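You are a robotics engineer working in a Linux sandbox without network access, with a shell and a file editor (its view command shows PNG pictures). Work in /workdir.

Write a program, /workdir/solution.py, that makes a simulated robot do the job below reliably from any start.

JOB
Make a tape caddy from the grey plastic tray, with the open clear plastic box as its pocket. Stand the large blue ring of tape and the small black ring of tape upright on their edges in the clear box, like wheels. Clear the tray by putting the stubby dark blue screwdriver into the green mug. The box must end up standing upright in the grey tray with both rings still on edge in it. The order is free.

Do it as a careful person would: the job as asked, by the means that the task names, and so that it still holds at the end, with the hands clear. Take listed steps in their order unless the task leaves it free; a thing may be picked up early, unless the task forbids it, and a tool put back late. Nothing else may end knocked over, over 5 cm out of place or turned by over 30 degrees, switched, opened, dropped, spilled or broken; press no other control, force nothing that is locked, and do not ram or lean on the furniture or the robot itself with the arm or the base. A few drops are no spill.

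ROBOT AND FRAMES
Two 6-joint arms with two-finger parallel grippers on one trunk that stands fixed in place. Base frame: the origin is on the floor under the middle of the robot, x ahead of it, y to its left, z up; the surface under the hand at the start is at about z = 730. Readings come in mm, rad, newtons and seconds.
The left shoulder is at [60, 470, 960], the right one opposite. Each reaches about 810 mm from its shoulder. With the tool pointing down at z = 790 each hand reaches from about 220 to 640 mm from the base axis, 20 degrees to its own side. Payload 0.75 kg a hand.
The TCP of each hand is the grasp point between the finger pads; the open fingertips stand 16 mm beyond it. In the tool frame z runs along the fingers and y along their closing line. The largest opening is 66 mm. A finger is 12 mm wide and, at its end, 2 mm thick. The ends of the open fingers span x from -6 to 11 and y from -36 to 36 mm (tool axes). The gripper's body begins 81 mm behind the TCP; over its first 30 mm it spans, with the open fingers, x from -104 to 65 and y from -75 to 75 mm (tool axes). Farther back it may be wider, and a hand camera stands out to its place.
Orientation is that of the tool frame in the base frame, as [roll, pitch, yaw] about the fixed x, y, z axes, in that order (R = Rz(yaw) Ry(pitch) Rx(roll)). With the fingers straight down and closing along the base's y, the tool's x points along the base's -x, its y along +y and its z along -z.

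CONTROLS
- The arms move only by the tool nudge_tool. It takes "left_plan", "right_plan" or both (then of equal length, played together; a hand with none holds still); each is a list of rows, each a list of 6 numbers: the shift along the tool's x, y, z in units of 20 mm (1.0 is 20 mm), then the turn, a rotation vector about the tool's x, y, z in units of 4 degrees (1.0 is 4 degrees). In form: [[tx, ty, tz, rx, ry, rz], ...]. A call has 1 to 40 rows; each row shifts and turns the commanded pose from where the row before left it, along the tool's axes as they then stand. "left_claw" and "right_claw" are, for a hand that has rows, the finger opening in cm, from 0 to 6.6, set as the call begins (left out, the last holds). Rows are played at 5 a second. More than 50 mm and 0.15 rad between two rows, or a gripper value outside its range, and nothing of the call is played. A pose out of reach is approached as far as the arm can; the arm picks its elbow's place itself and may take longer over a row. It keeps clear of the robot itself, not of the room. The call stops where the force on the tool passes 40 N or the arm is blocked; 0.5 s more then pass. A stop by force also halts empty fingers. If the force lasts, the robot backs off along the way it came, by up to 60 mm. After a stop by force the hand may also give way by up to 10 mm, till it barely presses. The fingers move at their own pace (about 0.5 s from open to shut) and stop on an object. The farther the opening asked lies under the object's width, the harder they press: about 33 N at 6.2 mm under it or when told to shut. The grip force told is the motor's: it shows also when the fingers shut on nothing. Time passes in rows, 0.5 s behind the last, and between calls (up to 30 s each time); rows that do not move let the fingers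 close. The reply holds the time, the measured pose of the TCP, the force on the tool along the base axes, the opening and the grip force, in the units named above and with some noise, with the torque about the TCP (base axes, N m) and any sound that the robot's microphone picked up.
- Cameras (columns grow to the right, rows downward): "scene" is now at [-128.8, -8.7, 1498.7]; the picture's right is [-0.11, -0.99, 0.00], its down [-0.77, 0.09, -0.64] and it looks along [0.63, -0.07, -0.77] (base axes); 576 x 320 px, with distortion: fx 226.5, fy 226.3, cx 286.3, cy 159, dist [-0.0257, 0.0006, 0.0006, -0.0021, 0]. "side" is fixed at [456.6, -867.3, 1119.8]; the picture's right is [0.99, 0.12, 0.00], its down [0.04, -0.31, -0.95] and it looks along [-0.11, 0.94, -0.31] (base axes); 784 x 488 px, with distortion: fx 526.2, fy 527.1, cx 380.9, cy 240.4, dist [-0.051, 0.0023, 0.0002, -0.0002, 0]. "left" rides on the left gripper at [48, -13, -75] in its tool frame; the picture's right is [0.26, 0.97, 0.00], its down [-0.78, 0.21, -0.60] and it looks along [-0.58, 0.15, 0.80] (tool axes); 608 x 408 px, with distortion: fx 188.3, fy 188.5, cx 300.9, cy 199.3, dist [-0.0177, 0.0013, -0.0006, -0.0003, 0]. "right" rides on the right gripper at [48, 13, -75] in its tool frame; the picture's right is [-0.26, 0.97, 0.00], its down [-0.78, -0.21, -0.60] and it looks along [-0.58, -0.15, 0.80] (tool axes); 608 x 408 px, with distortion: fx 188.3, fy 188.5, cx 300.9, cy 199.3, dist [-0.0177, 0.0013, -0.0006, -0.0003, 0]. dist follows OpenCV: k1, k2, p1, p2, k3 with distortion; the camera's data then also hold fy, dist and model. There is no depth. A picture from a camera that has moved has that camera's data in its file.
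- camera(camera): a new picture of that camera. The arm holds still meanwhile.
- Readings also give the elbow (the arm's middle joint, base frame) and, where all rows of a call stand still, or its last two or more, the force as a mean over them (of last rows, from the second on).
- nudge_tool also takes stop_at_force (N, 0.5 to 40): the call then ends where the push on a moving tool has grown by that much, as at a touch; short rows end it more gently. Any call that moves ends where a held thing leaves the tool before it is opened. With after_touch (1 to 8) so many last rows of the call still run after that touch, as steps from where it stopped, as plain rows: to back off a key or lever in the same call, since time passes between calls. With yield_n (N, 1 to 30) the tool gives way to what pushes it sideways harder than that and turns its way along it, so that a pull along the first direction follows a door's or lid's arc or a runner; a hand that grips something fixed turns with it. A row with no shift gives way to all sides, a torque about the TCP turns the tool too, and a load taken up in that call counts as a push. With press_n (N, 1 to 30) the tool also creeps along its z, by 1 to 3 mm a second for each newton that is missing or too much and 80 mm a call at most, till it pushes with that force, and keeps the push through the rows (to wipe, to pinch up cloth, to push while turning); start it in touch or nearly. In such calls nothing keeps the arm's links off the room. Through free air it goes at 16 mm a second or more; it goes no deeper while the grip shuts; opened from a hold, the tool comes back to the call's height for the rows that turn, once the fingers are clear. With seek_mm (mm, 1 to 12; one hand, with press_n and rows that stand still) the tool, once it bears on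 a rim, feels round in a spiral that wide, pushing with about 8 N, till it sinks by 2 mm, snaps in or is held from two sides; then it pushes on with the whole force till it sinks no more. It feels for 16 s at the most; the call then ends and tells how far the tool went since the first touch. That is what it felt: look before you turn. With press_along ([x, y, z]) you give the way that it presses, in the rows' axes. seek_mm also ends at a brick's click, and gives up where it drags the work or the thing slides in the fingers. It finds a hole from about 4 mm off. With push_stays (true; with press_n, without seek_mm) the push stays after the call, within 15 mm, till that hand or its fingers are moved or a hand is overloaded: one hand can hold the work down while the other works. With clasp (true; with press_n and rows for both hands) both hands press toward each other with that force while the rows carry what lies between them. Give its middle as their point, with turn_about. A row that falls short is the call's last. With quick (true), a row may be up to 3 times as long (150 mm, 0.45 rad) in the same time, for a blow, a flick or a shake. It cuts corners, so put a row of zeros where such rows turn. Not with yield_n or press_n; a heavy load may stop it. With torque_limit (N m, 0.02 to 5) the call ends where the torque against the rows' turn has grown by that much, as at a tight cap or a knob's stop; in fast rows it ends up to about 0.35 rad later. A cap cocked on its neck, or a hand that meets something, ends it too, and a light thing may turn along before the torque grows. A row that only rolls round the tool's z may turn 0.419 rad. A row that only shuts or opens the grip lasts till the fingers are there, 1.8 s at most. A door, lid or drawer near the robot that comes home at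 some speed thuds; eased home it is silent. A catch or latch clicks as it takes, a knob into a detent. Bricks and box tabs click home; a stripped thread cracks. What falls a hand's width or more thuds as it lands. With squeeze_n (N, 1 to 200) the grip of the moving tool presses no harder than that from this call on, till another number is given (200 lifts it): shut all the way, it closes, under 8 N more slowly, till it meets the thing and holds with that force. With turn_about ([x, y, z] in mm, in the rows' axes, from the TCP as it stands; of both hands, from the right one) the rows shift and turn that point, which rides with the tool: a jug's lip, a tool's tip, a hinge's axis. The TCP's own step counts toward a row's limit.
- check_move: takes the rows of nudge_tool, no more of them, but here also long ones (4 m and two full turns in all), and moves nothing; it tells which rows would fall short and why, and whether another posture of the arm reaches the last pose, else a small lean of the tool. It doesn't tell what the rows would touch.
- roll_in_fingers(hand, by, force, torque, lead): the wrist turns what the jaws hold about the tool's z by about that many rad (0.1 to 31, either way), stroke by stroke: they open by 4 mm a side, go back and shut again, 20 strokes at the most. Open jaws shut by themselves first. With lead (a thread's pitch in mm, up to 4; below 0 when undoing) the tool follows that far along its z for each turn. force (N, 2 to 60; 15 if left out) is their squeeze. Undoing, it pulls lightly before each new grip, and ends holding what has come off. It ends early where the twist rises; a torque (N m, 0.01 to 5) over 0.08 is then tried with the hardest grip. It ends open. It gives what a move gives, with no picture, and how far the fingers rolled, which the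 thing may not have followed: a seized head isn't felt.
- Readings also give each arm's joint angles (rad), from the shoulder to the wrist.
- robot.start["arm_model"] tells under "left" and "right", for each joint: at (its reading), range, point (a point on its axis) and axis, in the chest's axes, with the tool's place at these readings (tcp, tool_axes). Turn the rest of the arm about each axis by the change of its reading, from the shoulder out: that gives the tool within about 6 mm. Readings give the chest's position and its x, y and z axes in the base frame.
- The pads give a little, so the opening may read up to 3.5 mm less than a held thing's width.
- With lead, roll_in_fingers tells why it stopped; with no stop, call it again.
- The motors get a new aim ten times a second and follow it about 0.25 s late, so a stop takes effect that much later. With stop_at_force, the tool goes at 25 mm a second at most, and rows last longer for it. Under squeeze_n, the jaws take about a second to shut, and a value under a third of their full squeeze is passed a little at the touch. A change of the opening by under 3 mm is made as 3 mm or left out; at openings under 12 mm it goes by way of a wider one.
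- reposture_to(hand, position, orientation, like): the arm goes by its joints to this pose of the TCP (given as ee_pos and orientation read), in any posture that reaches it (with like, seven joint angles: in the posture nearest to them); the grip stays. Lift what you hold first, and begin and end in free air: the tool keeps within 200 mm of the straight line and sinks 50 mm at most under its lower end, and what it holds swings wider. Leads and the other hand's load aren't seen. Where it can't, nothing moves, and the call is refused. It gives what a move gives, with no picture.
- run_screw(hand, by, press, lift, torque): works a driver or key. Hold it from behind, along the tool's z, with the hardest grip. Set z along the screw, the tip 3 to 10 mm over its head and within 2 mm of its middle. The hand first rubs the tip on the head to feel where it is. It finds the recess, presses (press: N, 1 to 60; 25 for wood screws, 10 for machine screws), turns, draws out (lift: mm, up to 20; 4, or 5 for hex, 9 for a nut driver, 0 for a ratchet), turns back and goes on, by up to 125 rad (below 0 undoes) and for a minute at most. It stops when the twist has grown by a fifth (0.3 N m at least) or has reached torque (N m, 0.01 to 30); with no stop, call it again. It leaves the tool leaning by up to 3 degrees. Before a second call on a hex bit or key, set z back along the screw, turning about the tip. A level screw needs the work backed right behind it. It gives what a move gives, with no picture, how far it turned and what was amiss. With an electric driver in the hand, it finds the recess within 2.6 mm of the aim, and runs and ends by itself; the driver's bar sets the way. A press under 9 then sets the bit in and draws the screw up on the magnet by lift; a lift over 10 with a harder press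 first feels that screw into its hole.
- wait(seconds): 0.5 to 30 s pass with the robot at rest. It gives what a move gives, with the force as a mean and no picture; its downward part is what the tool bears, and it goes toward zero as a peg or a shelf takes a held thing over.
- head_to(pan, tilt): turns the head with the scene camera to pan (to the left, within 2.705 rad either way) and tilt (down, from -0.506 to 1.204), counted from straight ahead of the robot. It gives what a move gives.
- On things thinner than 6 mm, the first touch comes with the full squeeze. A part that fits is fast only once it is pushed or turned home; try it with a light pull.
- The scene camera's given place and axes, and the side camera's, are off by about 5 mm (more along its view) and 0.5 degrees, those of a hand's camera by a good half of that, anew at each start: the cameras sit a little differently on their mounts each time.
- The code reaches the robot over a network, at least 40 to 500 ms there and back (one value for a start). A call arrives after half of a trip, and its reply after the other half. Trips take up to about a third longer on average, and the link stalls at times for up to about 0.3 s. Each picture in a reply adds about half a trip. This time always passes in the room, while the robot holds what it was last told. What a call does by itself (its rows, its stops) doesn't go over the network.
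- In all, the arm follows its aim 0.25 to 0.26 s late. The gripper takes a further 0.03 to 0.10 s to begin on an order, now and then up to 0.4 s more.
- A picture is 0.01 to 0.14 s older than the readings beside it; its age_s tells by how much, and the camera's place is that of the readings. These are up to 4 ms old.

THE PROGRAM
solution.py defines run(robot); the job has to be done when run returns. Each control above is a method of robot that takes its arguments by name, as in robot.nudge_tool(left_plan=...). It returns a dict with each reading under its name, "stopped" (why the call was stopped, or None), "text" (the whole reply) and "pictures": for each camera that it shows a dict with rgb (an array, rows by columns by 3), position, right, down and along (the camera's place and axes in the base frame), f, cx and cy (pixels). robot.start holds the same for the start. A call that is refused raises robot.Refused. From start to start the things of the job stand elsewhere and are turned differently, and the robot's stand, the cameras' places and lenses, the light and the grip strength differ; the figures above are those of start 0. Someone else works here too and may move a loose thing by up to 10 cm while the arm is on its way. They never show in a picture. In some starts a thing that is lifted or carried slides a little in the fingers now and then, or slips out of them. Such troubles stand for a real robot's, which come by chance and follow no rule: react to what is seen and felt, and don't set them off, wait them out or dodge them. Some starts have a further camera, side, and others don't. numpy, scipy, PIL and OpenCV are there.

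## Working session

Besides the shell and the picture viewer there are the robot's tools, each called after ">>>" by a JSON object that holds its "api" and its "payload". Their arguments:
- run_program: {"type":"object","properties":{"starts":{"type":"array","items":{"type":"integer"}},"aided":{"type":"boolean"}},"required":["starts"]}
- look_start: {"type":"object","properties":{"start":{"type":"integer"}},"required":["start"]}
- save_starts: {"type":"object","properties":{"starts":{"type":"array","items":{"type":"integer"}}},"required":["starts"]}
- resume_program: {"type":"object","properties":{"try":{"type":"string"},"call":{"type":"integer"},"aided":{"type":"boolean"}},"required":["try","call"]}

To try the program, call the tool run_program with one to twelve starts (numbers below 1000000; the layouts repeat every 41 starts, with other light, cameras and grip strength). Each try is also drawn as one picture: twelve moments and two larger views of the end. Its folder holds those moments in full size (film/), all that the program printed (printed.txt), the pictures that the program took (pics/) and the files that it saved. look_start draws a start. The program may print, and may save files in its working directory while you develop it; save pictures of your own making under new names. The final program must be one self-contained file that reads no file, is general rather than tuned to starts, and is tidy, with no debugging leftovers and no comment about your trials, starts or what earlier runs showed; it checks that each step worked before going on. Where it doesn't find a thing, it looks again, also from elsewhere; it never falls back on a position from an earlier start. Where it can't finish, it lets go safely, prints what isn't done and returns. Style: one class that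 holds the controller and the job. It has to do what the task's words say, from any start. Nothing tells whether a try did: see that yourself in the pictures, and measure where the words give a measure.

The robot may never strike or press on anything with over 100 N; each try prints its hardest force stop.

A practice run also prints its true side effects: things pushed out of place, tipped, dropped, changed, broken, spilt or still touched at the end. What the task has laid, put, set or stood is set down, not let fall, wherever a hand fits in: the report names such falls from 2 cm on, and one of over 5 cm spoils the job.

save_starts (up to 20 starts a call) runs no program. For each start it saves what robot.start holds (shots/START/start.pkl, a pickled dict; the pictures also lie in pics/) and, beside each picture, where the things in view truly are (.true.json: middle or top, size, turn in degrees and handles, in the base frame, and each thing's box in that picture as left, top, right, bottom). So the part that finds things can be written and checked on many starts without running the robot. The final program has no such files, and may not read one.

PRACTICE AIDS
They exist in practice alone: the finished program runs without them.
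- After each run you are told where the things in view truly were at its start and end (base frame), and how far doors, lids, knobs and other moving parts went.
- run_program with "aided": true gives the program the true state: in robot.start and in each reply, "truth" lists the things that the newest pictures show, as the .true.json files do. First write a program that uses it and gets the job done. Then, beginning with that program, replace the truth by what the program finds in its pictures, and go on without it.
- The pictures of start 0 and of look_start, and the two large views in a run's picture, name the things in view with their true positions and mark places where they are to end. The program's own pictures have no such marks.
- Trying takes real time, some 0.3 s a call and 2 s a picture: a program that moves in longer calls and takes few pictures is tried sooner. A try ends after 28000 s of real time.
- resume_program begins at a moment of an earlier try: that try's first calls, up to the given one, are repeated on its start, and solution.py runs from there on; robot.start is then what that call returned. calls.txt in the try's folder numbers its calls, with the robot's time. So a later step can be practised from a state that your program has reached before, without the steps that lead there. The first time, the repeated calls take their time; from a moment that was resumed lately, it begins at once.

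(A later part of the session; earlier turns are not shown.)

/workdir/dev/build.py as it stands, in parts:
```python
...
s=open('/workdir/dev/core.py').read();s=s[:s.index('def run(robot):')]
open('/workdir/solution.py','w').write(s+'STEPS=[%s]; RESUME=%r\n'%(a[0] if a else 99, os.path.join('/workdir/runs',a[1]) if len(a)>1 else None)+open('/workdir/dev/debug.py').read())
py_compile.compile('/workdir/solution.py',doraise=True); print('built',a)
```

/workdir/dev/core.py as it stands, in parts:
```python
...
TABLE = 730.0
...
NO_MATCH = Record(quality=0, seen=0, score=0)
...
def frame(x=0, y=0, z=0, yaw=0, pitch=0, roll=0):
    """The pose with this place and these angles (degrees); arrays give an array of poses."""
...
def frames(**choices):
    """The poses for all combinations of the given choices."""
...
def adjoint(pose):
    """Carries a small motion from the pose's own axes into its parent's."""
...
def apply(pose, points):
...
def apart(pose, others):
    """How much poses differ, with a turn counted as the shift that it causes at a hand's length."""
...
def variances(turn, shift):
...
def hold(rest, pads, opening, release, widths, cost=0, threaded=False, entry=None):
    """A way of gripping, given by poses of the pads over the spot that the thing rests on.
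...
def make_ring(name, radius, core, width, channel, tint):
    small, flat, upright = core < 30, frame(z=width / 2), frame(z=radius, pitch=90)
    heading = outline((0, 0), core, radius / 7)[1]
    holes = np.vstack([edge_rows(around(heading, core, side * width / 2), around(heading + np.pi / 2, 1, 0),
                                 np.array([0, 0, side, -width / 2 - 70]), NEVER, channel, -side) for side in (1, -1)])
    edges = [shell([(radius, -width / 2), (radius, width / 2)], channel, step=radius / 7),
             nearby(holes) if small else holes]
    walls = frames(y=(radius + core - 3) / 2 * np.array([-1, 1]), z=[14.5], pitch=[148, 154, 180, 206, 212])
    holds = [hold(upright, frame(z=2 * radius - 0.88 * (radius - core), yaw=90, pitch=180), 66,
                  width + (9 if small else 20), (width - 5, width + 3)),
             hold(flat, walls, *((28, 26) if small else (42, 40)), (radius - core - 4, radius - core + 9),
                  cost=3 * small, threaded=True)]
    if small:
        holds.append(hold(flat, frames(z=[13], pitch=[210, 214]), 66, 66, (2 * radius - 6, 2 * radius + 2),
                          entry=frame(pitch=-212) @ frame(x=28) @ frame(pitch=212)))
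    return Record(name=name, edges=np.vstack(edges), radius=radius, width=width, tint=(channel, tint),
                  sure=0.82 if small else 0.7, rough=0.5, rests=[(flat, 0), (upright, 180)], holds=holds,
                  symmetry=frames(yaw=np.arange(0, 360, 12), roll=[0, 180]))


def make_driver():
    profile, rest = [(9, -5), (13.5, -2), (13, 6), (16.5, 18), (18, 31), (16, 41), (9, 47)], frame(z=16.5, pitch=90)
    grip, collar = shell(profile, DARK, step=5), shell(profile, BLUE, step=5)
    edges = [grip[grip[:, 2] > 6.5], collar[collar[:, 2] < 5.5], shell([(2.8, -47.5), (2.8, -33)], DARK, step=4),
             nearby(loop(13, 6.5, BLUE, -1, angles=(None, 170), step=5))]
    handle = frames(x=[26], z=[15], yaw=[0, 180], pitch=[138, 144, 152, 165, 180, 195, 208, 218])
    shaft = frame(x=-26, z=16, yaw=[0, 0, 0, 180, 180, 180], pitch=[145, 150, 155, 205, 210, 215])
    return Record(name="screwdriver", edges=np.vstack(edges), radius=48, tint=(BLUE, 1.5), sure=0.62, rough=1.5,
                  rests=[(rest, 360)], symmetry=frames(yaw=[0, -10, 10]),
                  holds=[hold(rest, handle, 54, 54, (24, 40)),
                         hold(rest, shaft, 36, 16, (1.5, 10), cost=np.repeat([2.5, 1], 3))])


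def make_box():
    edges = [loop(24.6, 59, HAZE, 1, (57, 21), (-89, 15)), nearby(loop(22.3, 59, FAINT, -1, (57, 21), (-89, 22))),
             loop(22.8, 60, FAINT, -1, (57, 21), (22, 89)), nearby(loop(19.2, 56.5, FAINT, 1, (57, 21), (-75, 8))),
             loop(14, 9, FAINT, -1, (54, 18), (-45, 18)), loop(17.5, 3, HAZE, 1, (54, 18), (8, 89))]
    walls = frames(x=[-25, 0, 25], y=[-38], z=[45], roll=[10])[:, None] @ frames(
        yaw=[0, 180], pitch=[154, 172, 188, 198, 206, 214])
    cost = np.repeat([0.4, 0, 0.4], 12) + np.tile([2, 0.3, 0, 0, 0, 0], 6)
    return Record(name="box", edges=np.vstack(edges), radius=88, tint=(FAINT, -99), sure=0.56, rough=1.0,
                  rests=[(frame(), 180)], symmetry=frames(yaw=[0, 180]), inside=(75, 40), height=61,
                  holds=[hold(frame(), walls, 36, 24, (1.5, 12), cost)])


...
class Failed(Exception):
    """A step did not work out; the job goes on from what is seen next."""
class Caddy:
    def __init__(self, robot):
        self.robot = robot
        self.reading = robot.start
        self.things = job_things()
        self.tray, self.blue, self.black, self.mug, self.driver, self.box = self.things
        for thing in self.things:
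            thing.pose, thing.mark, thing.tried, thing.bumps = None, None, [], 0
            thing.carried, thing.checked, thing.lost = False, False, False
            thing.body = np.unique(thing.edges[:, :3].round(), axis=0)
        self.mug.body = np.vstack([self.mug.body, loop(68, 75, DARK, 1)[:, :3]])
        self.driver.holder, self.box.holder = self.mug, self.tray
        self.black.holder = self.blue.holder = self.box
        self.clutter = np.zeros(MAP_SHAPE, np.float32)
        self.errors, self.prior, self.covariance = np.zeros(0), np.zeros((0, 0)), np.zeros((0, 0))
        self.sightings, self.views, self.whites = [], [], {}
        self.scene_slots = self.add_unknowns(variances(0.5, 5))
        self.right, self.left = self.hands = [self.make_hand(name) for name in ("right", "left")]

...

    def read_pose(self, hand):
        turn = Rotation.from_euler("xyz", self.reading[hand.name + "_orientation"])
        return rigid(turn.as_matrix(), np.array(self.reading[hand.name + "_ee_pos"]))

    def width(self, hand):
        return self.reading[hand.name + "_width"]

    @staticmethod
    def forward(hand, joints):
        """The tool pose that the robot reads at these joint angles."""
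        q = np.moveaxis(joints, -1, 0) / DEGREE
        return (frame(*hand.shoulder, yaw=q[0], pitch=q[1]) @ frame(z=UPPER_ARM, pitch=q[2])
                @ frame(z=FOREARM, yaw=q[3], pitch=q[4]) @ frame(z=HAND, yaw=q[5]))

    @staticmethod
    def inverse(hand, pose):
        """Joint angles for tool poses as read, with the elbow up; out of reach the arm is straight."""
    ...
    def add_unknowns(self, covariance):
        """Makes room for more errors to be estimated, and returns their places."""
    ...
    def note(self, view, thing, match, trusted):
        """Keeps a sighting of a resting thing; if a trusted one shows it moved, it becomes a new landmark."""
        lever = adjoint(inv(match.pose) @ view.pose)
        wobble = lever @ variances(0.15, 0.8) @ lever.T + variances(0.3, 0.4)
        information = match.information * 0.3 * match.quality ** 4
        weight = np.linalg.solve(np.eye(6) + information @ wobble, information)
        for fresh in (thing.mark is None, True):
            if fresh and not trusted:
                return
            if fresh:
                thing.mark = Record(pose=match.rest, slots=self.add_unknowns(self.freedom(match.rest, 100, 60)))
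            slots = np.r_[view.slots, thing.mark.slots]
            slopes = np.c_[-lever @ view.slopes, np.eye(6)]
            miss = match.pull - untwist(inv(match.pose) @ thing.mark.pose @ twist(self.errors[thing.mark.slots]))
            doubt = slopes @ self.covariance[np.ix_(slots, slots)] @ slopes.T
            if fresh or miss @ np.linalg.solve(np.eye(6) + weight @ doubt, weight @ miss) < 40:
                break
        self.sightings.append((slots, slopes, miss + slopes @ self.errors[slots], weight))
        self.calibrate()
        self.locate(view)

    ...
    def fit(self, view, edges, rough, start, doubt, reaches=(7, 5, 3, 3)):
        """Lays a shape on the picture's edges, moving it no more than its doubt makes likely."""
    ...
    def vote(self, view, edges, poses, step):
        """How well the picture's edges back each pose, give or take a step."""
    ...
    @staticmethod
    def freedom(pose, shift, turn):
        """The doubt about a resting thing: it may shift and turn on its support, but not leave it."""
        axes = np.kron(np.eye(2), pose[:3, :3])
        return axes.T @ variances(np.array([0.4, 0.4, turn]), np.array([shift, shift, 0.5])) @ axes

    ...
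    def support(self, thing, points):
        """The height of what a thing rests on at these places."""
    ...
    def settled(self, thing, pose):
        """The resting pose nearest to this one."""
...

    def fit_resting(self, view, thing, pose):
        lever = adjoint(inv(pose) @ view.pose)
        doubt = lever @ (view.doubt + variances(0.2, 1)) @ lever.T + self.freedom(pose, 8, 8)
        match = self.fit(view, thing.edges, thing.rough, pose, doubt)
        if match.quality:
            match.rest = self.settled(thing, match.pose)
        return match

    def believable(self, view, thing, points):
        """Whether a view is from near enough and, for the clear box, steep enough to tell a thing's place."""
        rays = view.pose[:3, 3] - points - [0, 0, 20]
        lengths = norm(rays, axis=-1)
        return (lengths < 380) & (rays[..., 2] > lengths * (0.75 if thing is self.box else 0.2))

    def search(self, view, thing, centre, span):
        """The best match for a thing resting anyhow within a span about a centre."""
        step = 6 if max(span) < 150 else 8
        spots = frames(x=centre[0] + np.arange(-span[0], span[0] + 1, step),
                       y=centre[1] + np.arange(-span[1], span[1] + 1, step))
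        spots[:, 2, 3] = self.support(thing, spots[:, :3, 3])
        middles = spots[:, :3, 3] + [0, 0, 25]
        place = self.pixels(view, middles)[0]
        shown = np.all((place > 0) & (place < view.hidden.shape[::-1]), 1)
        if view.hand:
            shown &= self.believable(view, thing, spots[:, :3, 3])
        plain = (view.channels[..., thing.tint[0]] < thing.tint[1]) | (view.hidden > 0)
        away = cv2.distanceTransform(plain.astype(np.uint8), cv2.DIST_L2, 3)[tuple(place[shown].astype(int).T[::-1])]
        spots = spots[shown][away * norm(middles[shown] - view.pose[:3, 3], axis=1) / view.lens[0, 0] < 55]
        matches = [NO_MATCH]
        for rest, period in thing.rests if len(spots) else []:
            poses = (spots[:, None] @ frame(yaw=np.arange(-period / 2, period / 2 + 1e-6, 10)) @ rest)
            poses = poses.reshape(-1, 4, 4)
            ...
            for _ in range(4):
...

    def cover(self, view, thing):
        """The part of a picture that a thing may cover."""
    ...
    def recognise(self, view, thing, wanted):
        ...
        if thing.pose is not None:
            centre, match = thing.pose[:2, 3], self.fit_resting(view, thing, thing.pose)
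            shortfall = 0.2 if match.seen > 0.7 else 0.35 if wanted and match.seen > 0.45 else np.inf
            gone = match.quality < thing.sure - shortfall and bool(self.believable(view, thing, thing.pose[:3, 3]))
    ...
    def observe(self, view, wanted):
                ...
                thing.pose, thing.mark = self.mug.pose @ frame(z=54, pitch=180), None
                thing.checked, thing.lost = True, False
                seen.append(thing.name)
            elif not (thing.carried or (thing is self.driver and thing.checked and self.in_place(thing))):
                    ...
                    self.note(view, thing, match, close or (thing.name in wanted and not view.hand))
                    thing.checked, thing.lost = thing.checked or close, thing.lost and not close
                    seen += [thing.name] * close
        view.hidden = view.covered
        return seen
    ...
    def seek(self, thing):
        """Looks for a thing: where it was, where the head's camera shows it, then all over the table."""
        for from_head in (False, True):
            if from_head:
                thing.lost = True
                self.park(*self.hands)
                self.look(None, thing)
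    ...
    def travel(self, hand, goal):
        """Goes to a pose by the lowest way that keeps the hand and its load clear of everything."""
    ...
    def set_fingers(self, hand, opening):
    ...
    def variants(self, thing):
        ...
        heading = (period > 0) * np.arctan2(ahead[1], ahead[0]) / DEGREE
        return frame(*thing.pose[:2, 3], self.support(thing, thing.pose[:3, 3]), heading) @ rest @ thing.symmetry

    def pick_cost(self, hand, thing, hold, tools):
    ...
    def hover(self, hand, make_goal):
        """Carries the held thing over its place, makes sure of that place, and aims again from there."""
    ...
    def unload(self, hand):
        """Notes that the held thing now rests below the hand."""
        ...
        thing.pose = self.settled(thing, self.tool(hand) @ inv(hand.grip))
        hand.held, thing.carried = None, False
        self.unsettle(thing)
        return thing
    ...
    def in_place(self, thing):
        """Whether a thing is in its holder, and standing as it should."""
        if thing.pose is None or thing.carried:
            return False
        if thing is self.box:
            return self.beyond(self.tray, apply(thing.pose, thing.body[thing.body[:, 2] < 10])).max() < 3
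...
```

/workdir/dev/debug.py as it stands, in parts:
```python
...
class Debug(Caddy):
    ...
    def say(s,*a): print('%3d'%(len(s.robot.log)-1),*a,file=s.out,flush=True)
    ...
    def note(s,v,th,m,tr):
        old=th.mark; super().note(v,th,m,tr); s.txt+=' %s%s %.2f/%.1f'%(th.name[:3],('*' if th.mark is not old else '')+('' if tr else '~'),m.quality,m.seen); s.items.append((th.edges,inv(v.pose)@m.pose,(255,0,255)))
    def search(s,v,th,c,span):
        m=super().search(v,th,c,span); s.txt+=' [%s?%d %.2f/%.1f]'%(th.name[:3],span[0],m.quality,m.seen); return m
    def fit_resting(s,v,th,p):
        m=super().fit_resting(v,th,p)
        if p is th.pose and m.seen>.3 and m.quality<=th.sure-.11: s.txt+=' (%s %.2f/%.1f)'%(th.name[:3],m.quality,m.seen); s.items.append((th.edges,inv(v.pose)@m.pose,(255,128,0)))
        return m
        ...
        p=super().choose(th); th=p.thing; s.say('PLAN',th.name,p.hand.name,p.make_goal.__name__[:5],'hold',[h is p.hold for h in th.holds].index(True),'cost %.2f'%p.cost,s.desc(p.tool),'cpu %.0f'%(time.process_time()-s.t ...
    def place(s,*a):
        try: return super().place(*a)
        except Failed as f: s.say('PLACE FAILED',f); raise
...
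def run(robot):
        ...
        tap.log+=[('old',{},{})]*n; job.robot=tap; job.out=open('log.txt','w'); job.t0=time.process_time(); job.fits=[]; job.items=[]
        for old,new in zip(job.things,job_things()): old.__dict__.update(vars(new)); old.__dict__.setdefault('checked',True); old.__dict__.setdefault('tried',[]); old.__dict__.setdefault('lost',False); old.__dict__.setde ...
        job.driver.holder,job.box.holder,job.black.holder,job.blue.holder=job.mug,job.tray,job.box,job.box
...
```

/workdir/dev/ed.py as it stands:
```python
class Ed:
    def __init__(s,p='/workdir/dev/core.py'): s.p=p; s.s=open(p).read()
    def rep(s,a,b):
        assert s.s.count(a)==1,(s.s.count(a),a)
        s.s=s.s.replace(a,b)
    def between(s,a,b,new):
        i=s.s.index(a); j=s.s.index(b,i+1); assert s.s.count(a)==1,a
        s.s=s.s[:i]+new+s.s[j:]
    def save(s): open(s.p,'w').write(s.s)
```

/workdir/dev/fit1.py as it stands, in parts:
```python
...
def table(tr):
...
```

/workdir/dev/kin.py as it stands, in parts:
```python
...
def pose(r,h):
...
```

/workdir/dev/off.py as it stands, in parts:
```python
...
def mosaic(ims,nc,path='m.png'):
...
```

View /workdir/runs/037_start30/film.png

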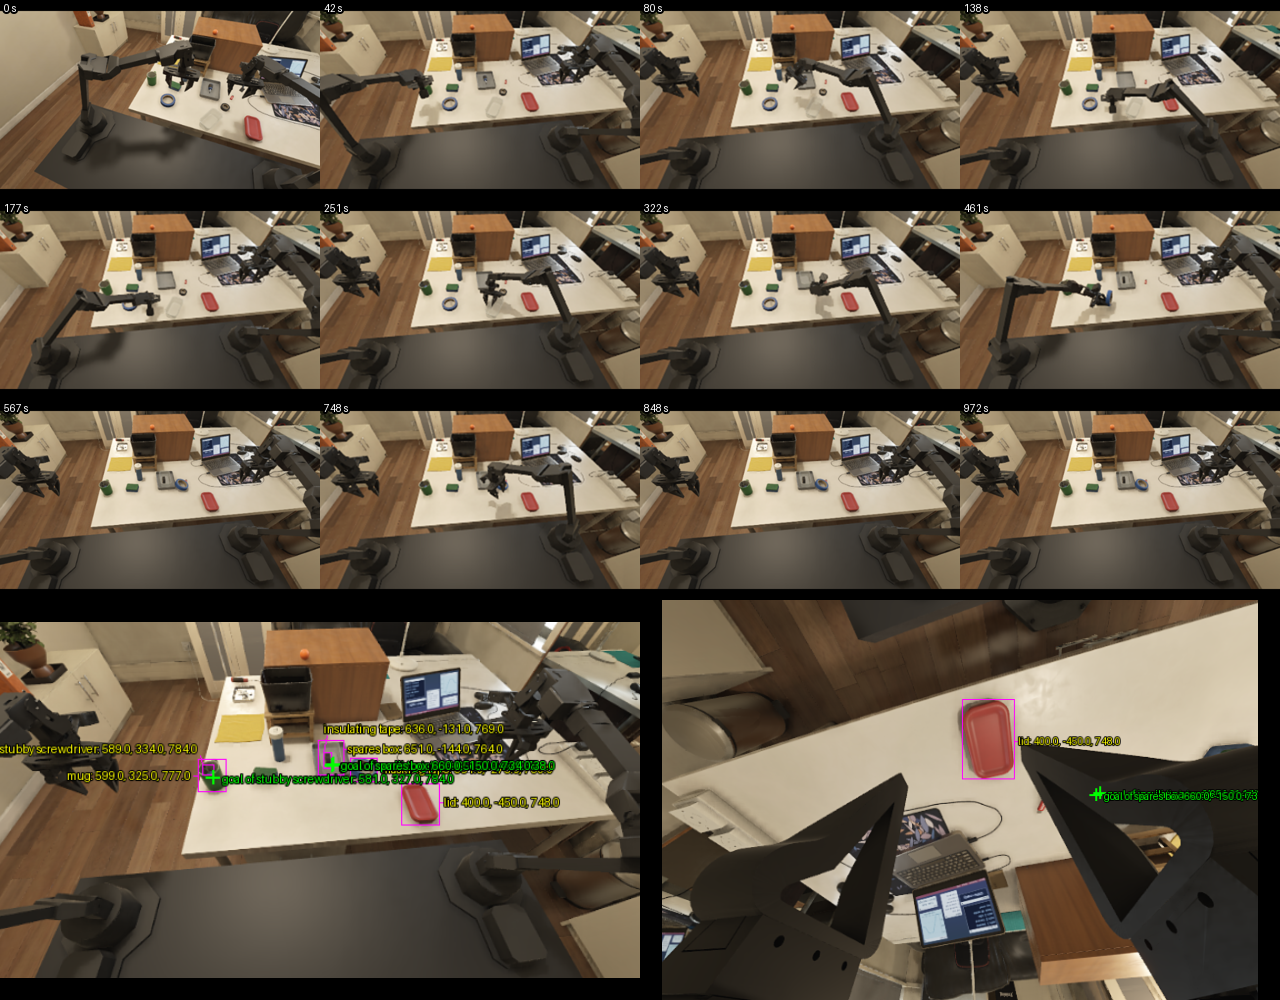

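```bash
cd /workdir/runs/037_start30; grep -n -i "left the tool\|stopped" calls.txt | cut -c1-200 | head; wc -l calls.txt; sed -n '150,175p' calls.txt | cut -c1-90; ls pics | tail -8
```

```text
328 calls.txt
150 417.7 s nudge_tool
151 417.9 s camera
152 420.1 s nudge_tool
153 420.4 s camera
154 423.3 s nudge_tool
155 437.7 s nudge_tool
156 438.0 s camera
157 440.2 s nudge_tool
158 440.4 s camera
159 442.0 s nudge_tool
160 443.2 s nudge_tool
161 445.2 s nudge_tool
162 447.0 s nudge_tool
163 448.9 s nudge_tool
164 449.2 s camera
165 461.2 s nudge_tool
166 461.5 s camera
167 466.5 s nudge_tool
168 467.9 s nudge_tool
169 469.7 s nudge_tool
170 471.3 s nudge_tool
171 474.1 s nudge_tool
172 475.7 s nudge_tool
173 475.9 s camera
174 478.8 s nudge_tool
175 485.8 s nudge_tool
365_right.json
365_right.png
369_right.json
369_right.png
372_left.json
372_left.png
374_left.json
374_left.png
```

```bash
cd /workdir/runs/037_start30; grep -n camera calls.txt | awk -F'[: ]' '$1>172 && $1<235{printf "%s ",$1}'; echo; ls pics/*.png | awk -F'[/_]' '$2>195 && $2<270{printf "%s_%s ",$2,$3}'; echo; cd /workdir/dev; python3 - <<'EOF'
import glob,cv2
from off import mosaic
fs=[f for f in sorted(glob.glob('/workdir/runs/037_start30/pics/*.png')) if 205<int(f.split('/')[-1][:3])<262 and 'scene' not in f]
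ims=[]
for f in fs[:12]:
    im=cv2.resize(cv2.imread(f)[...,::-1],(405,272)); im=im.copy(); cv2.putText(im,f.split('/')[-1],(5,262),0,.6,(255,255,0),2); ims.append(im)
mosaic(ims,3)
EOF
```

```text
173 176 180 185 190 192 196 198 200 202 204 206 208 210 212 214 216 218 220 222 225 228 230 233 
198_left.png 201_left.png 208_left.png 212_left.png 216_right.png 222_right.png 227_right.png 229_right.png 234_right.png 236_right.png 238_right.png 240_right.png 242_scene.png 244_right.png 246_right.png 248_right.png 250_right.png 252_right.png 255_right.png 257_right.png 259_right.png 261_right.png 264_left.png 268_right.png 
```

View /workdir/dev/m.png

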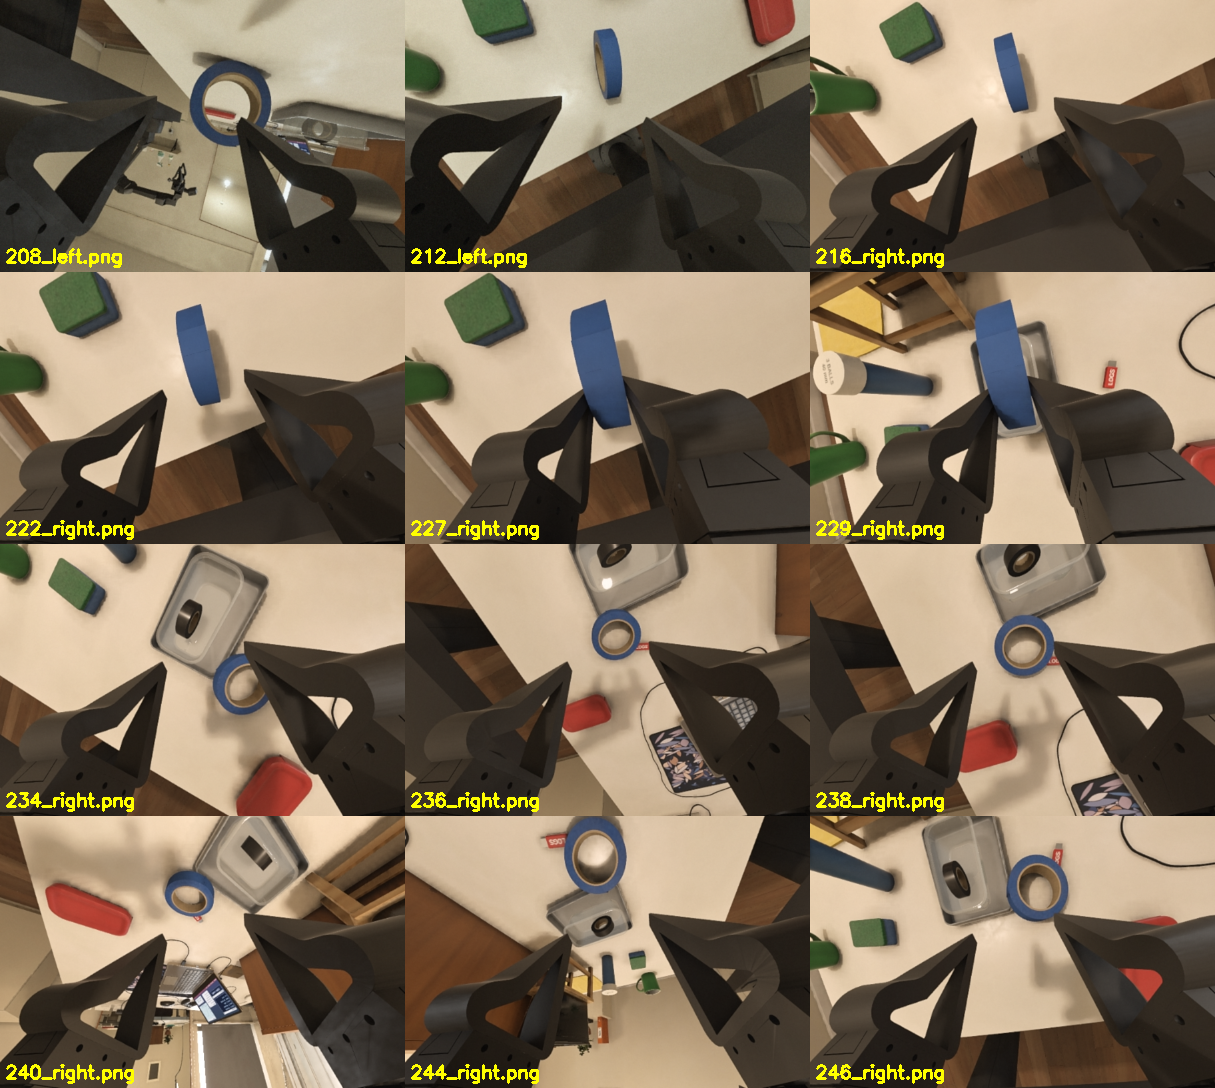

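```bash
cd /workdir/dev; python3 - <<'EOF'
from ed import Ed
e=Ed()
e.rep('''            thing.carried, thing.checked, thing.lost = False, False, False
''','''            thing.carried, thing.checked, thing.lost, thing.propped = False, False, False, False
''')
e.rep('''                thing.mark = Record(pose=match.rest, slots=self.add_unknowns(self.freedom(match.rest, 100, 60)))
''','''                slots = self.add_unknowns(self.freedom(match.rest, 100, 60, match.propped))
                thing.mark = Record(pose=match.rest, slots=slots)
''')
e.between('''    def freedom(pose, shift, turn):''','''    @staticmethod
    def beyond''','''    def freedom(pose, shift, turn, propped):
        """The doubt about a resting thing: it may shift and turn; only a propped one may also tip and rise."""
        axes, (tip, rise) = np.kron(np.eye(2), pose[:3, :3]), (15, 20) if propped else (0.4, 0.5)
        return axes.T @ variances(np.array([tip, tip, turn]), np.array([shift, shift, rise])) @ axes

''')
e.between('''    def fit_resting(''','''    def believable''','''    def fit_resting(self, view, thing, pose, propped):
        lever = adjoint(inv(pose) @ view.pose)
        doubt = lever @ (view.doubt + variances(0.2, 1)) @ lever.T + self.freedom(pose, 8, 8, propped)
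        match = self.fit(view, thing.edges, thing.rough, pose, doubt, (10, 7) * propped + (7, 5, 3, 3))
        if match.quality:
            level = self.settled(thing, match.pose)
            match.propped = propped and bool(apart(level, match.pose) > 10)
            match.rest = match.pose if match.propped else level
            if apply(match.rest, thing.body)[:, 2].min() < TABLE - 8:
                return NO_MATCH
        return match

    @staticmethod
    def attitudes(thing, propped):
        """Sets of poses of a thing over a spot: as it rests there, or leaning on or lying upon something."""
        for rest, period in thing.rests:
            yield frame(yaw=np.arange(-period / 2, period / 2 + 1e-6, 10)) @ rest, False
        if propped:
            poses = frames(yaw=np.arange(0, 360, 15))[:, None] @ thing.leans
            lowest = apply(poses, thing.body)[..., 2].min(-1)
            for lift in (0, 25, 55):
                yield (frame(z=lift - lowest) @ poses).reshape(-1, 4, 4), True

''')
e.between('''        for rest, period in thing.rests if len(spots) else []:''','''    def cover(''','''        for attitudes, propped in self.attitudes(thing, thing.propped and view.hand) if len(spots) else []:
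            poses = (spots[:, None] @ attitudes).reshape(-1, 4, 4)
            scores = self.vote(view, thing.edges[::2 + propped], poses, step)
            for _ in range(4):
                best = poses[np.argmax(scores)]
                if scores.max() < 0.05:
                    break
                matches.append(self.fit_resting(view, thing, best, propped))
                matches[-1].score -= 0.1 * propped * bool(matches[-1].quality)
                scores[norm((poses - best)[:, :3] * [40, 40, 40, 1], axis=(1, 2)) < 18] = 0
        return max(matches, key=lambda match: match.score * (match.seen > 0.5))

''')
e.rep('''            centre, match = thing.pose[:2, 3], self.fit_resting(view, thing, thing.pose)
''','''            centre = thing.pose[:2, 3]
            match = self.fit_resting(view, thing, thing.pose, thing.propped and bool(view.hand))
''')
e.rep('''                thing.checked, thing.lost = True, False
''','''                thing.checked, thing.lost, thing.propped = True, False, False
''')
e.rep('''                    thing.checked, thing.lost = thing.checked or close, thing.lost and not close
                    seen += [thing.name] * close
''','''                    if close:
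                        thing.checked, thing.lost, thing.propped = True, False, match.propped
                        seen.append(thing.name)
''')
e.rep('''        """Looks for a thing: where it was, where the head's camera shows it, then all over the table."""
        for from_head in (False, True):
            if from_head:
                thing.lost = True
''','''        """Looks for a thing where it was; then, lying anyhow, where the head shows it and all over the table."""
        for from_head in (False, True):
            if from_head:
                thing.lost, thing.propped = True, bool(thing.tried)
''')
e.rep('''        return frame(*thing.pose[:2, 3], self.support(thing, thing.pose[:3, 3]), heading) @ rest @ thing.symmetry
''','''        level = frame(*thing.pose[:2, 3], self.support(thing, thing.pose[:3, 3]), heading) @ rest @ thing.symmetry
        return thing.pose @ inv(self.settled(thing, thing.pose)) @ level if thing.propped else level
''')
e.rep('''        hand.held, thing.carried = None, False
''','''        hand.held, thing.carried, thing.propped = None, False, False
''')
e.rep('''        if thing.pose is None or thing.carried:
            return False
''','''        if thing.pose is None or thing.carried or thing.propped:
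            return False
''')
e.rep('''                  symmetry=frames(yaw=np.arange(0, 360, 12), roll=[0, 180]))''','''                  symmetry=frames(yaw=np.arange(0, 360, 12), roll=[0, 180]), leans=frames(pitch=[12, 32, 52, 72]))''')
e.rep('''                  rests=[(rest, 360)], symmetry=frames(yaw=[0, -10, 10]),
''','''                  rests=[(rest, 360)], symmetry=frames(yaw=[0, -10, 10]), leans=frames(pitch=[50, 70, 90, 110, 130]),
''')
e.rep('''                  holds=[hold(frame(), walls, 36, 24, (1.5, 12), cost)])''','''                  leans=frame(pitch=[12, 0], roll=[0, 16]), holds=[hold(frame(), walls, 36, 24, (1.5, 12), cost)])''')
e.save()
d=Ed('debug.py')
d.rep('''    def fit_resting(s,v,th,p):
        m=super().fit_resting(v,th,p)
''','''    def fit_resting(s,v,th,p,pr):
        m=super().fit_resting(v,th,p,pr)
''')
d.rep("('' if tr else '~'),","('' if tr else '~')+'^'*m.propped,")
d.rep("old.__dict__.setdefault('bumps',0)","old.__dict__.setdefault('bumps',0); old.__dict__.setdefault('propped',False)")
d.rep('''    def place(s,*a):
''','''    def hover(s,hand,make_goal):
        goal,tool=super().hover(hand,make_goal); th=hand.held
        if DROP and goal.holder:
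            if not hasattr(s,'rng'):
                s.rng=np.random.default_rng(int(abs(sum(s.robot.start['left_ee_pos']))*10)+DROP[0]); s.drops=list(s.rng.choice(DROP[1],DROP[2],replace=False))
            if th.name in s.drops:
                s.drops.remove(th.name); a=s.rng.uniform(0,1)**.5*(70 if th is not s.box else 45); b=s.rng.uniform(.6,1.7)*np.pi
                s.travel(hand,frame(a*np.cos(b),a*np.sin(b),goal.lift)@tool); s.set_fingers(hand,66); s.say('DROPPED',th.name)
                raise Failed('test drop of the '+s.unload(hand).name)
        return goal,tool
    def place(s,*a):
''')
d.save()
EOF
sed -i "s/old.__dict__.setdefault('bumps',0)/old.__dict__.setdefault('bumps',0); old.__dict__.setdefault('propped',False)/" ck.py; cat build.py; grep -n "fit_resting\|freedom(" core.py | cut -c1-140
```

```text
# usage: build.py [steps] [checkpoint]
import sys,os,py_compile
a=sys.argv[1:]
s=open('/workdir/dev/core.py').read();s=s[:s.index('def run(robot):')]
open('/workdir/solution.py','w').write(s+'STEPS=[%s]; RESUME=%r\n'%(a[0] if a else 99, os.path.join('/workdir/runs',a[1]) if len(a)>1 else None)+open('/workdir/dev/debug.py').read())
py_compile.compile('/workdir/solution.py',doraise=True); print('built',a)
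337:                slots = self.add_unknowns(self.freedom(match.rest, 100, 60, match.propped))
536:    def freedom(pose, shift, turn, propped):
563:    def fit_resting(self, view, thing, pose, propped):
565:        doubt = lever @ (view.doubt + variances(0.2, 1)) @ lever.T + self.freedom(pose, 8, 8, propped)
614:                matches.append(self.fit_resting(view, thing, best, propped))
644:            match = self.fit_resting(view, thing, thing.pose, thing.propped and bool(view.hand))
```

>>> {"api": "save_starts", "payload": {"starts": [30]}}

```text
shots/30: start.pkl, pics/000_scene.true.json, pics/000_right.true.json, pics/000_left.true.json, pics/000_side.true.json
```

```bash
cd /workdir; cmp solution.py dev/bak/core_036.py && echo same; wc -l dev/core.py solution.py; diff dev/bak/core_036.py dev/core.py; cat dev/build.py
```

```text
same
  1261 dev/core.py
  1242 solution.py
  2503 total
158c158
<                   symmetry=frames(yaw=np.arange(0, 360, 12), roll=[0, 180]))
---
>                   symmetry=frames(yaw=np.arange(0, 360, 12), roll=[0, 180]), leans=frames(pitch=[12, 32, 52, 72]))
169c169
<                   rests=[(rest, 360)], symmetry=frames(yaw=[0, -10, 10]),
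---
>                   rests=[(rest, 360)], symmetry=frames(yaw=[0, -10, 10]), leans=frames(pitch=[50, 70, 90, 110, 130]),
183c183
<                   holds=[hold(frame(), walls, 36, 24, (1.5, 12), cost)])
---
>                   leans=frame(pitch=[12, 0], roll=[0, 16]), holds=[hold(frame(), walls, 36, 24, (1.5, 12), cost)])
242c242
<             thing.carried, thing.checked, thing.lost = False, False, False
---
>             thing.carried, thing.checked, thing.lost, thing.propped = False, False, False, False
337c337,338
<                 thing.mark = Record(pose=match.rest, slots=self.add_unknowns(self.freedom(match.rest, 100, 60)))
---
>                 slots = self.add_unknowns(self.freedom(match.rest, 100, 60, match.propped))
>                 thing.mark = Record(pose=match.rest, slots=slots)
535,538c536,539
<     def freedom(pose, shift, turn):
<         """The doubt about a resting thing: it may shift and turn on its support, but not leave it."""
<         axes = np.kron(np.eye(2), pose[:3, :3])
<         return axes.T @ variances(np.array([0.4, 0.4, turn]), np.array([shift, shift, 0.5])) @ axes
---
>     def freedom(pose, shift, turn, propped):
>         """The doubt about a resting thing: it may shift and turn; only a propped one may also tip and rise."""
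>         axes, (tip, rise) = np.kron(np.eye(2), pose[:3, :3]), (15, 20) if propped else (0.4, 0.5)
>         return axes.T @ variances(np.array([tip, tip, turn]), np.array([shift, shift, rise])) @ axes
562c563
<     def fit_resting(self, view, thing, pose):
---
>     def fit_resting(self, view, thing, pose, propped):
564,565c565,566
<         doubt = lever @ (view.doubt + variances(0.2, 1)) @ lever.T + self.freedom(pose, 8, 8)
<         match = self.fit(view, thing.edges, thing.rough, pose, doubt)
---
>         doubt = lever @ (view.doubt + variances(0.2, 1)) @ lever.T + self.freedom(pose, 8, 8, propped)
>         match = self.fit(view, thing.edges, thing.rough, pose, doubt, (10, 7) * propped + (7, 5, 3, 3))
567c568,572
<             match.rest = self.settled(thing, match.pose)
---
>             level = self.settled(thing, match.pose)
>             match.propped = propped and bool(apart(level, match.pose) > 10)
>             match.rest = match.pose if match.propped else level
>             if apply(match.rest, thing.body)[:, 2].min() < TABLE - 8:
>                 return NO_MATCH
569a575,585
>     @staticmethod
>     def attitudes(thing, propped):
>         """Sets of poses of a thing over a spot: as it rests there, or leaning on or lying upon something."""
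>         for rest, period in thing.rests:
>             yield frame(yaw=np.arange(-period / 2, period / 2 + 1e-6, 10)) @ rest, False
>         if propped:
>             poses = frames(yaw=np.arange(0, 360, 15))[:, None] @ thing.leans
>             lowest = apply(poses, thing.body)[..., 2].min(-1)
>             for lift in (0, 25, 55):
>                 yield (frame(z=lift - lowest) @ poses).reshape(-1, 4, 4), True
> 
591,594c607,609
<         for rest, period in thing.rests if len(spots) else []:
<             poses = (spots[:, None] @ frame(yaw=np.arange(-period / 2, period / 2 + 1e-6, 10)) @ rest)
<             poses = poses.reshape(-1, 4, 4)
<             scores = self.vote(view, thing.edges[::2], poses, step)
---
>         for attitudes, propped in self.attitudes(thing, thing.propped and view.hand) if len(spots) else []:
>             poses = (spots[:, None] @ attitudes).reshape(-1, 4, 4)
>             scores = self.vote(view, thing.edges[::2 + propped], poses, step)
599c614,615
<                 matches.append(self.fit_resting(view, thing, best))
---
>                 matches.append(self.fit_resting(view, thing, best, propped))
>                 matches[-1].score -= 0.1 * propped * bool(matches[-1].quality)
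627c643,644
<             centre, match = thing.pose[:2, 3], self.fit_resting(view, thing, thing.pose)
---
>             centre = thing.pose[:2, 3]
>             match = self.fit_resting(view, thing, thing.pose, thing.propped and bool(view.hand))
660c677
<                 thing.checked, thing.lost = True, False
---
>                 thing.checked, thing.lost, thing.propped = True, False, False
667,668c684,686
<                     thing.checked, thing.lost = thing.checked or close, thing.lost and not close
<                     seen += [thing.name] * close
---
>                     if close:
>                         thing.checked, thing.lost, thing.propped = True, False, match.propped
>                         seen.append(thing.name)
731c749
<         """Looks for a thing: where it was, where the head's camera shows it, then all over the table."""
---
>         """Looks for a thing where it was; then, lying anyhow, where the head shows it and all over the table."""
734c752
<                 thing.lost = True
---
>                 thing.lost, thing.propped = True, bool(thing.tried)
966c984,985
<         return frame(*thing.pose[:2, 3], self.support(thing, thing.pose[:3, 3]), heading) @ rest @ thing.symmetry
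---
>         level = frame(*thing.pose[:2, 3], self.support(thing, thing.pose[:3, 3]), heading) @ rest @ thing.symmetry
>         return thing.pose @ inv(self.settled(thing, thing.pose)) @ level if thing.propped else level
1148c1167
<         hand.held, thing.carried = None, False
---
>         hand.held, thing.carried, thing.propped = None, False, False
1181c1200
<         if thing.pose is None or thing.carried:
---
>         if thing.pose is None or thing.carried or thing.propped:
# usage: build.py [steps] [checkpoint]
import sys,os,py_compile
a=sys.argv[1:]
s=open('/workdir/dev/core.py').read();s=s[:s.index('def run(robot):')]
open('/workdir/solution.py','w').write(s+'STEPS=[%s]; RESUME=%r\n'%(a[0] if a else 99, os.path.join('/workdir/runs',a[1]) if len(a)>1 else None)+open('/workdir/dev/debug.py').read())
py_compile.compile('/workdir/solution.py',doraise=True); print('built',a)
```

```bash
cd /workdir; cat dev/debug.py
```

```text
import pickle, time, traceback, os, zlib
np.set_printoptions(linewidth=200, suppress=True, precision=1)
NAMES={'tray':'ball tray','blue ring':'masking tape','black ring':'insulating tape','mug':'mug','screwdriver':'stubby screwdriver','box':'spares box'}
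class Tap:
    def __init__(s, robot): s.robot=robot; s.start=robot.start; s.Refused=robot.Refused; s.log=[('start',{},robot.start)]; s.truth={}; s.keep(robot.start)
    def keep(s,r):
        for t in r.get('truth') or []:
            for k,n in NAMES.items():
                if t['name']==n and ('top' in t)==(k=='tray'): s.truth[k]=t
    def __getattr__(s, name):
        def call(**k):
            r=getattr(s.robot,name)(**k); s.keep(r); s.last=r
            s.log.append((name,k,{**r,'pictures':{c:{**p,'rgb':cv2.imencode('.png',p['rgb'])[1]} for c,p in r['pictures'].items()}})); return r
        return call
class Debug(Caddy):
    def __init__(s, robot):
        s.out=open('log.txt','w'); s.items=[]; s.txt=''; s.t0=time.process_time(); super().__init__(robot)
    def say(s,*a): print('%3d'%(len(s.robot.log)-1),*a,file=s.out,flush=True)
    def desc(s,T): return '%s az%.0f tilt%.0f xz%.1f'%(T[:3,3],np.degrees(np.arctan2(T[1,2],T[0,2])),np.degrees(np.arccos(np.clip(-T[2,2],-1,1))),T[2,0])
    def note(s,v,th,m,tr):
        old=th.mark; super().note(v,th,m,tr); s.txt+=' %s%s %.2f/%.1f'%(th.name[:3],('*' if th.mark is not old else '')+('' if tr else '~')+'^'*m.propped,m.quality,m.seen); s.items.append((th.edges,inv(v.pose)@m.pose,(255,0,255)))
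    def search(s,v,th,c,span):
        m=super().search(v,th,c,span); s.txt+=' [%s?%d %.2f/%.1f]'%(th.name[:3],span[0],m.quality,m.seen); return m
    def fit_resting(s,v,th,p,pr):
        m=super().fit_resting(v,th,p,pr)
        if p is th.pose and m.seen>.3 and m.quality<=th.sure-.11: s.txt+=' (%s %.2f/%.1f)'%(th.name[:3],m.quality,m.seen); s.items.append((th.edges,inv(v.pose)@m.pose,(255,128,0)))
        return m
    def fit(s,*a):
        m=super().fit(*a); s.fits.append(m); return m
    def take(s,hand=None):
        s.fits=[]; s.view=super().take(hand); return s.view
    def check_grip(s,v):
        old=v.hand.grip
        try: super().check_grip(v)
        finally:
            m=max(s.fits,key=lambda m:m.score); d=untwist(inv(old@frame(*PAD))@v.hand.grip@frame(*PAD))
            s.txt+=' HELD %.2f/%.1f n%d rot%s sh%s w%.1f'%(m.quality,m.seen,len(s.fits),-d[:3]/DEGREE,-d[3:],v.width)
            if m.quality: s.items.append((v.hand.held.edges,inv(v.pose)@m.pose,(0,255,0)))
    def look(s,hand=None,*w):
        s.txt=''; s.items=[]; s.view=None
        try: return super().look(hand,*w)
        finally:
            v=s.view; s.say('look',hand.name[0] if hand else 's',[t.name[:3] for t in w],s.txt)
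            for th in list(w)[:1]+([hand.held] if hand and hand.held else []):
                t=s.robot.truth.get(th.name)
                if th.pose is not None and t: s.say('     est',th.pose[:3,3],'z-axis',np.degrees(np.arctan2(th.pose[1,2],th.pose[0,2])).round(1),np.degrees(np.arccos(np.clip(th.pose[2,2],-1,1))).round(1),'x-yaw',np.degrees(np.arctan2(th.pose[1,0],th.pose[0,0])).round(1),'| true',t.get('centre',t.get('top')),t.get('yaw'),t.get('tilt'),t.get('foot_top_z'))
            if v is not None:
                p=list(s.robot.last['pictures'].values())[0]; im=cv2.undistort(p['rgb'],v.lens,np.array(p['dist']))
                for e,pose,col in s.items:
                    l=s.trace(v,e,(v.pose@pose)[None])
                    for u in l.place[l.shown]: cv2.circle(im,tuple(np.round(u*16).astype(int)),12,col,-1,cv2.LINE_AA,4)
                n=len(s.robot.log)-1; cv2.putText(im,str(n),(5,400),0,.7,(255,255,0),2); cv2.imwrite('o%03d.jpg'%n,im[...,::-1])
    def glide(s,hand,*g,**k):
        n=len(s.robot.log); r=super().glide(hand,*g,**k); T=s.tool(hand); d=untwist(inv(g[-1])@T)
        s.say('  glide',hand.name[0],s.desc(g[-1]),'err',T[:3,3]-g[-1][:3,3],d[:3]/DEGREE,'n%d'%(len(s.robot.log)-n),'F',np.array(s.reading[hand.name+'_force']),'w',s.width(hand)); return r
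    def travel(s,hand,g,**k):
        n=len(s.robot.log); super().travel(hand,g,**k); T=s.tool(hand)
        s.say('  travel',hand.name[0],s.desc(g),'err',T[:3,3]-g[:3,3],'q',np.degrees(s.joints(hand)).round().astype(int),'rows',sum(len(c[1].get(hand.name+'_plan',[])) for c in s.robot.log[n:]),'w',s.width(hand))
    def set_fingers(s,hand,o,*a,**k):
        super().set_fingers(hand,o,*a,**k); s.say('  fingers',o,s.width(hand),s.tool(hand)[:3,3])
    def collar_in_mug(s,v):
        r=super().collar_in_mug(v); s.txt+=' COLLAR'*int(r); return r
    def choose(s,th):
        p=super().choose(th); th=p.thing; s.say('PLAN',th.name,p.hand.name,p.make_goal.__name__[:5],'hold',[h is p.hold for h in th.holds].index(True),'cost %.2f'%p.cost,s.desc(p.tool),'cpu %.0f'%(time.process_time()-s.t0)); return p
    def hover(s,hand,make_goal):
        goal,tool=super().hover(hand,make_goal); th=hand.held
        if DROP and goal.holder:
            if not hasattr(s,'rng'):
                s.rng=np.random.default_rng(int(abs(sum(s.robot.start['left_ee_pos']))*10)+DROP[0]); s.drops=list(s.rng.choice(DROP[1],DROP[2],replace=False))
            if th.name in s.drops:
                s.drops.remove(th.name); a=s.rng.uniform(0,1)**.5*(70 if th is not s.box else 45); b=s.rng.uniform(.6,1.7)*np.pi
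                s.travel(hand,frame(a*np.cos(b),a*np.sin(b),goal.lift)@tool); s.set_fingers(hand,66); s.say('DROPPED',th.name)
                raise Failed('test drop of the '+s.unload(hand).name)
        return goal,tool
    def place(s,*a):
        try: return super().place(*a)
        except Failed as f: s.say('PLACE FAILED',f); raise
    def step(s,th):
        if th.checked and th.holder.checked and s.in_place(th): return False
        n=len(s.robot.log)-1
        open('ck%03d.pkl'%n,'wb').write(zlib.compress(pickle.dumps((n,{k:v for k,v in s.__dict__.items() if k not in ('robot','out','view','fits','items')})),1))
        if STEPS[0]<=0: return False
        STEPS[0]-=1; s.say('STEP',th.name)
        try: return super().step(th)
        except Failed as f: s.say('FAILED',f); raise
    def survey(s):
        super().survey(); cv2.imwrite('map.png',cv2.applyColorMap(np.clip((s.heights()-TABLE)*2,0,255).astype(np.uint8)[::-1,::-1].repeat(3,0).repeat(3,1),cv2.COLORMAP_TURBO))
def run(robot):
    tap=Tap(robot)
    if RESUME:
        n,state=pickle.loads(zlib.decompress(open(RESUME,'rb').read())); job=Debug.__new__(Debug); job.__dict__.update(state)
        tap.log+=[('old',{},{})]*n; job.robot=tap; job.out=open('log.txt','w'); job.t0=time.process_time(); job.fits=[]; job.items=[]
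        for old,new in zip(job.things,job_things()): old.__dict__.update(vars(new)); old.__dict__.setdefault('checked',True); old.__dict__.setdefault('tried',[]); old.__dict__.setdefault('lost',False); old.__dict__.setdefault('bumps',0); old.__dict__.setdefault('propped',False)
        job.driver.holder,job.box.holder,job.black.holder,job.blue.holder=job.mug,job.tray,job.box,job.box
        if job.driver.pose is None and getattr(job,'stowed',0): job.driver.pose=job.mug.pose@frame(z=54,pitch=180)
    else: job=Debug(tap)
    try: job.work() if RESUME else job.run()
    except Exception: job.say(traceback.format_exc()); print(traceback.format_exc()[-400:])
    for h in job.hands: e=job.errors[h.slots]; job.say(h.name,np.degrees(e[:6]),e[6:9],e[12:],'bias',(h.bias/DEGREE).round(2).tolist())
    job.say('cpu %.0f'%(time.process_time()-job.t0),'clock',job.reading.get('clock'))
    pickle.dump(tap.log,open('log.pkl','wb'))
```

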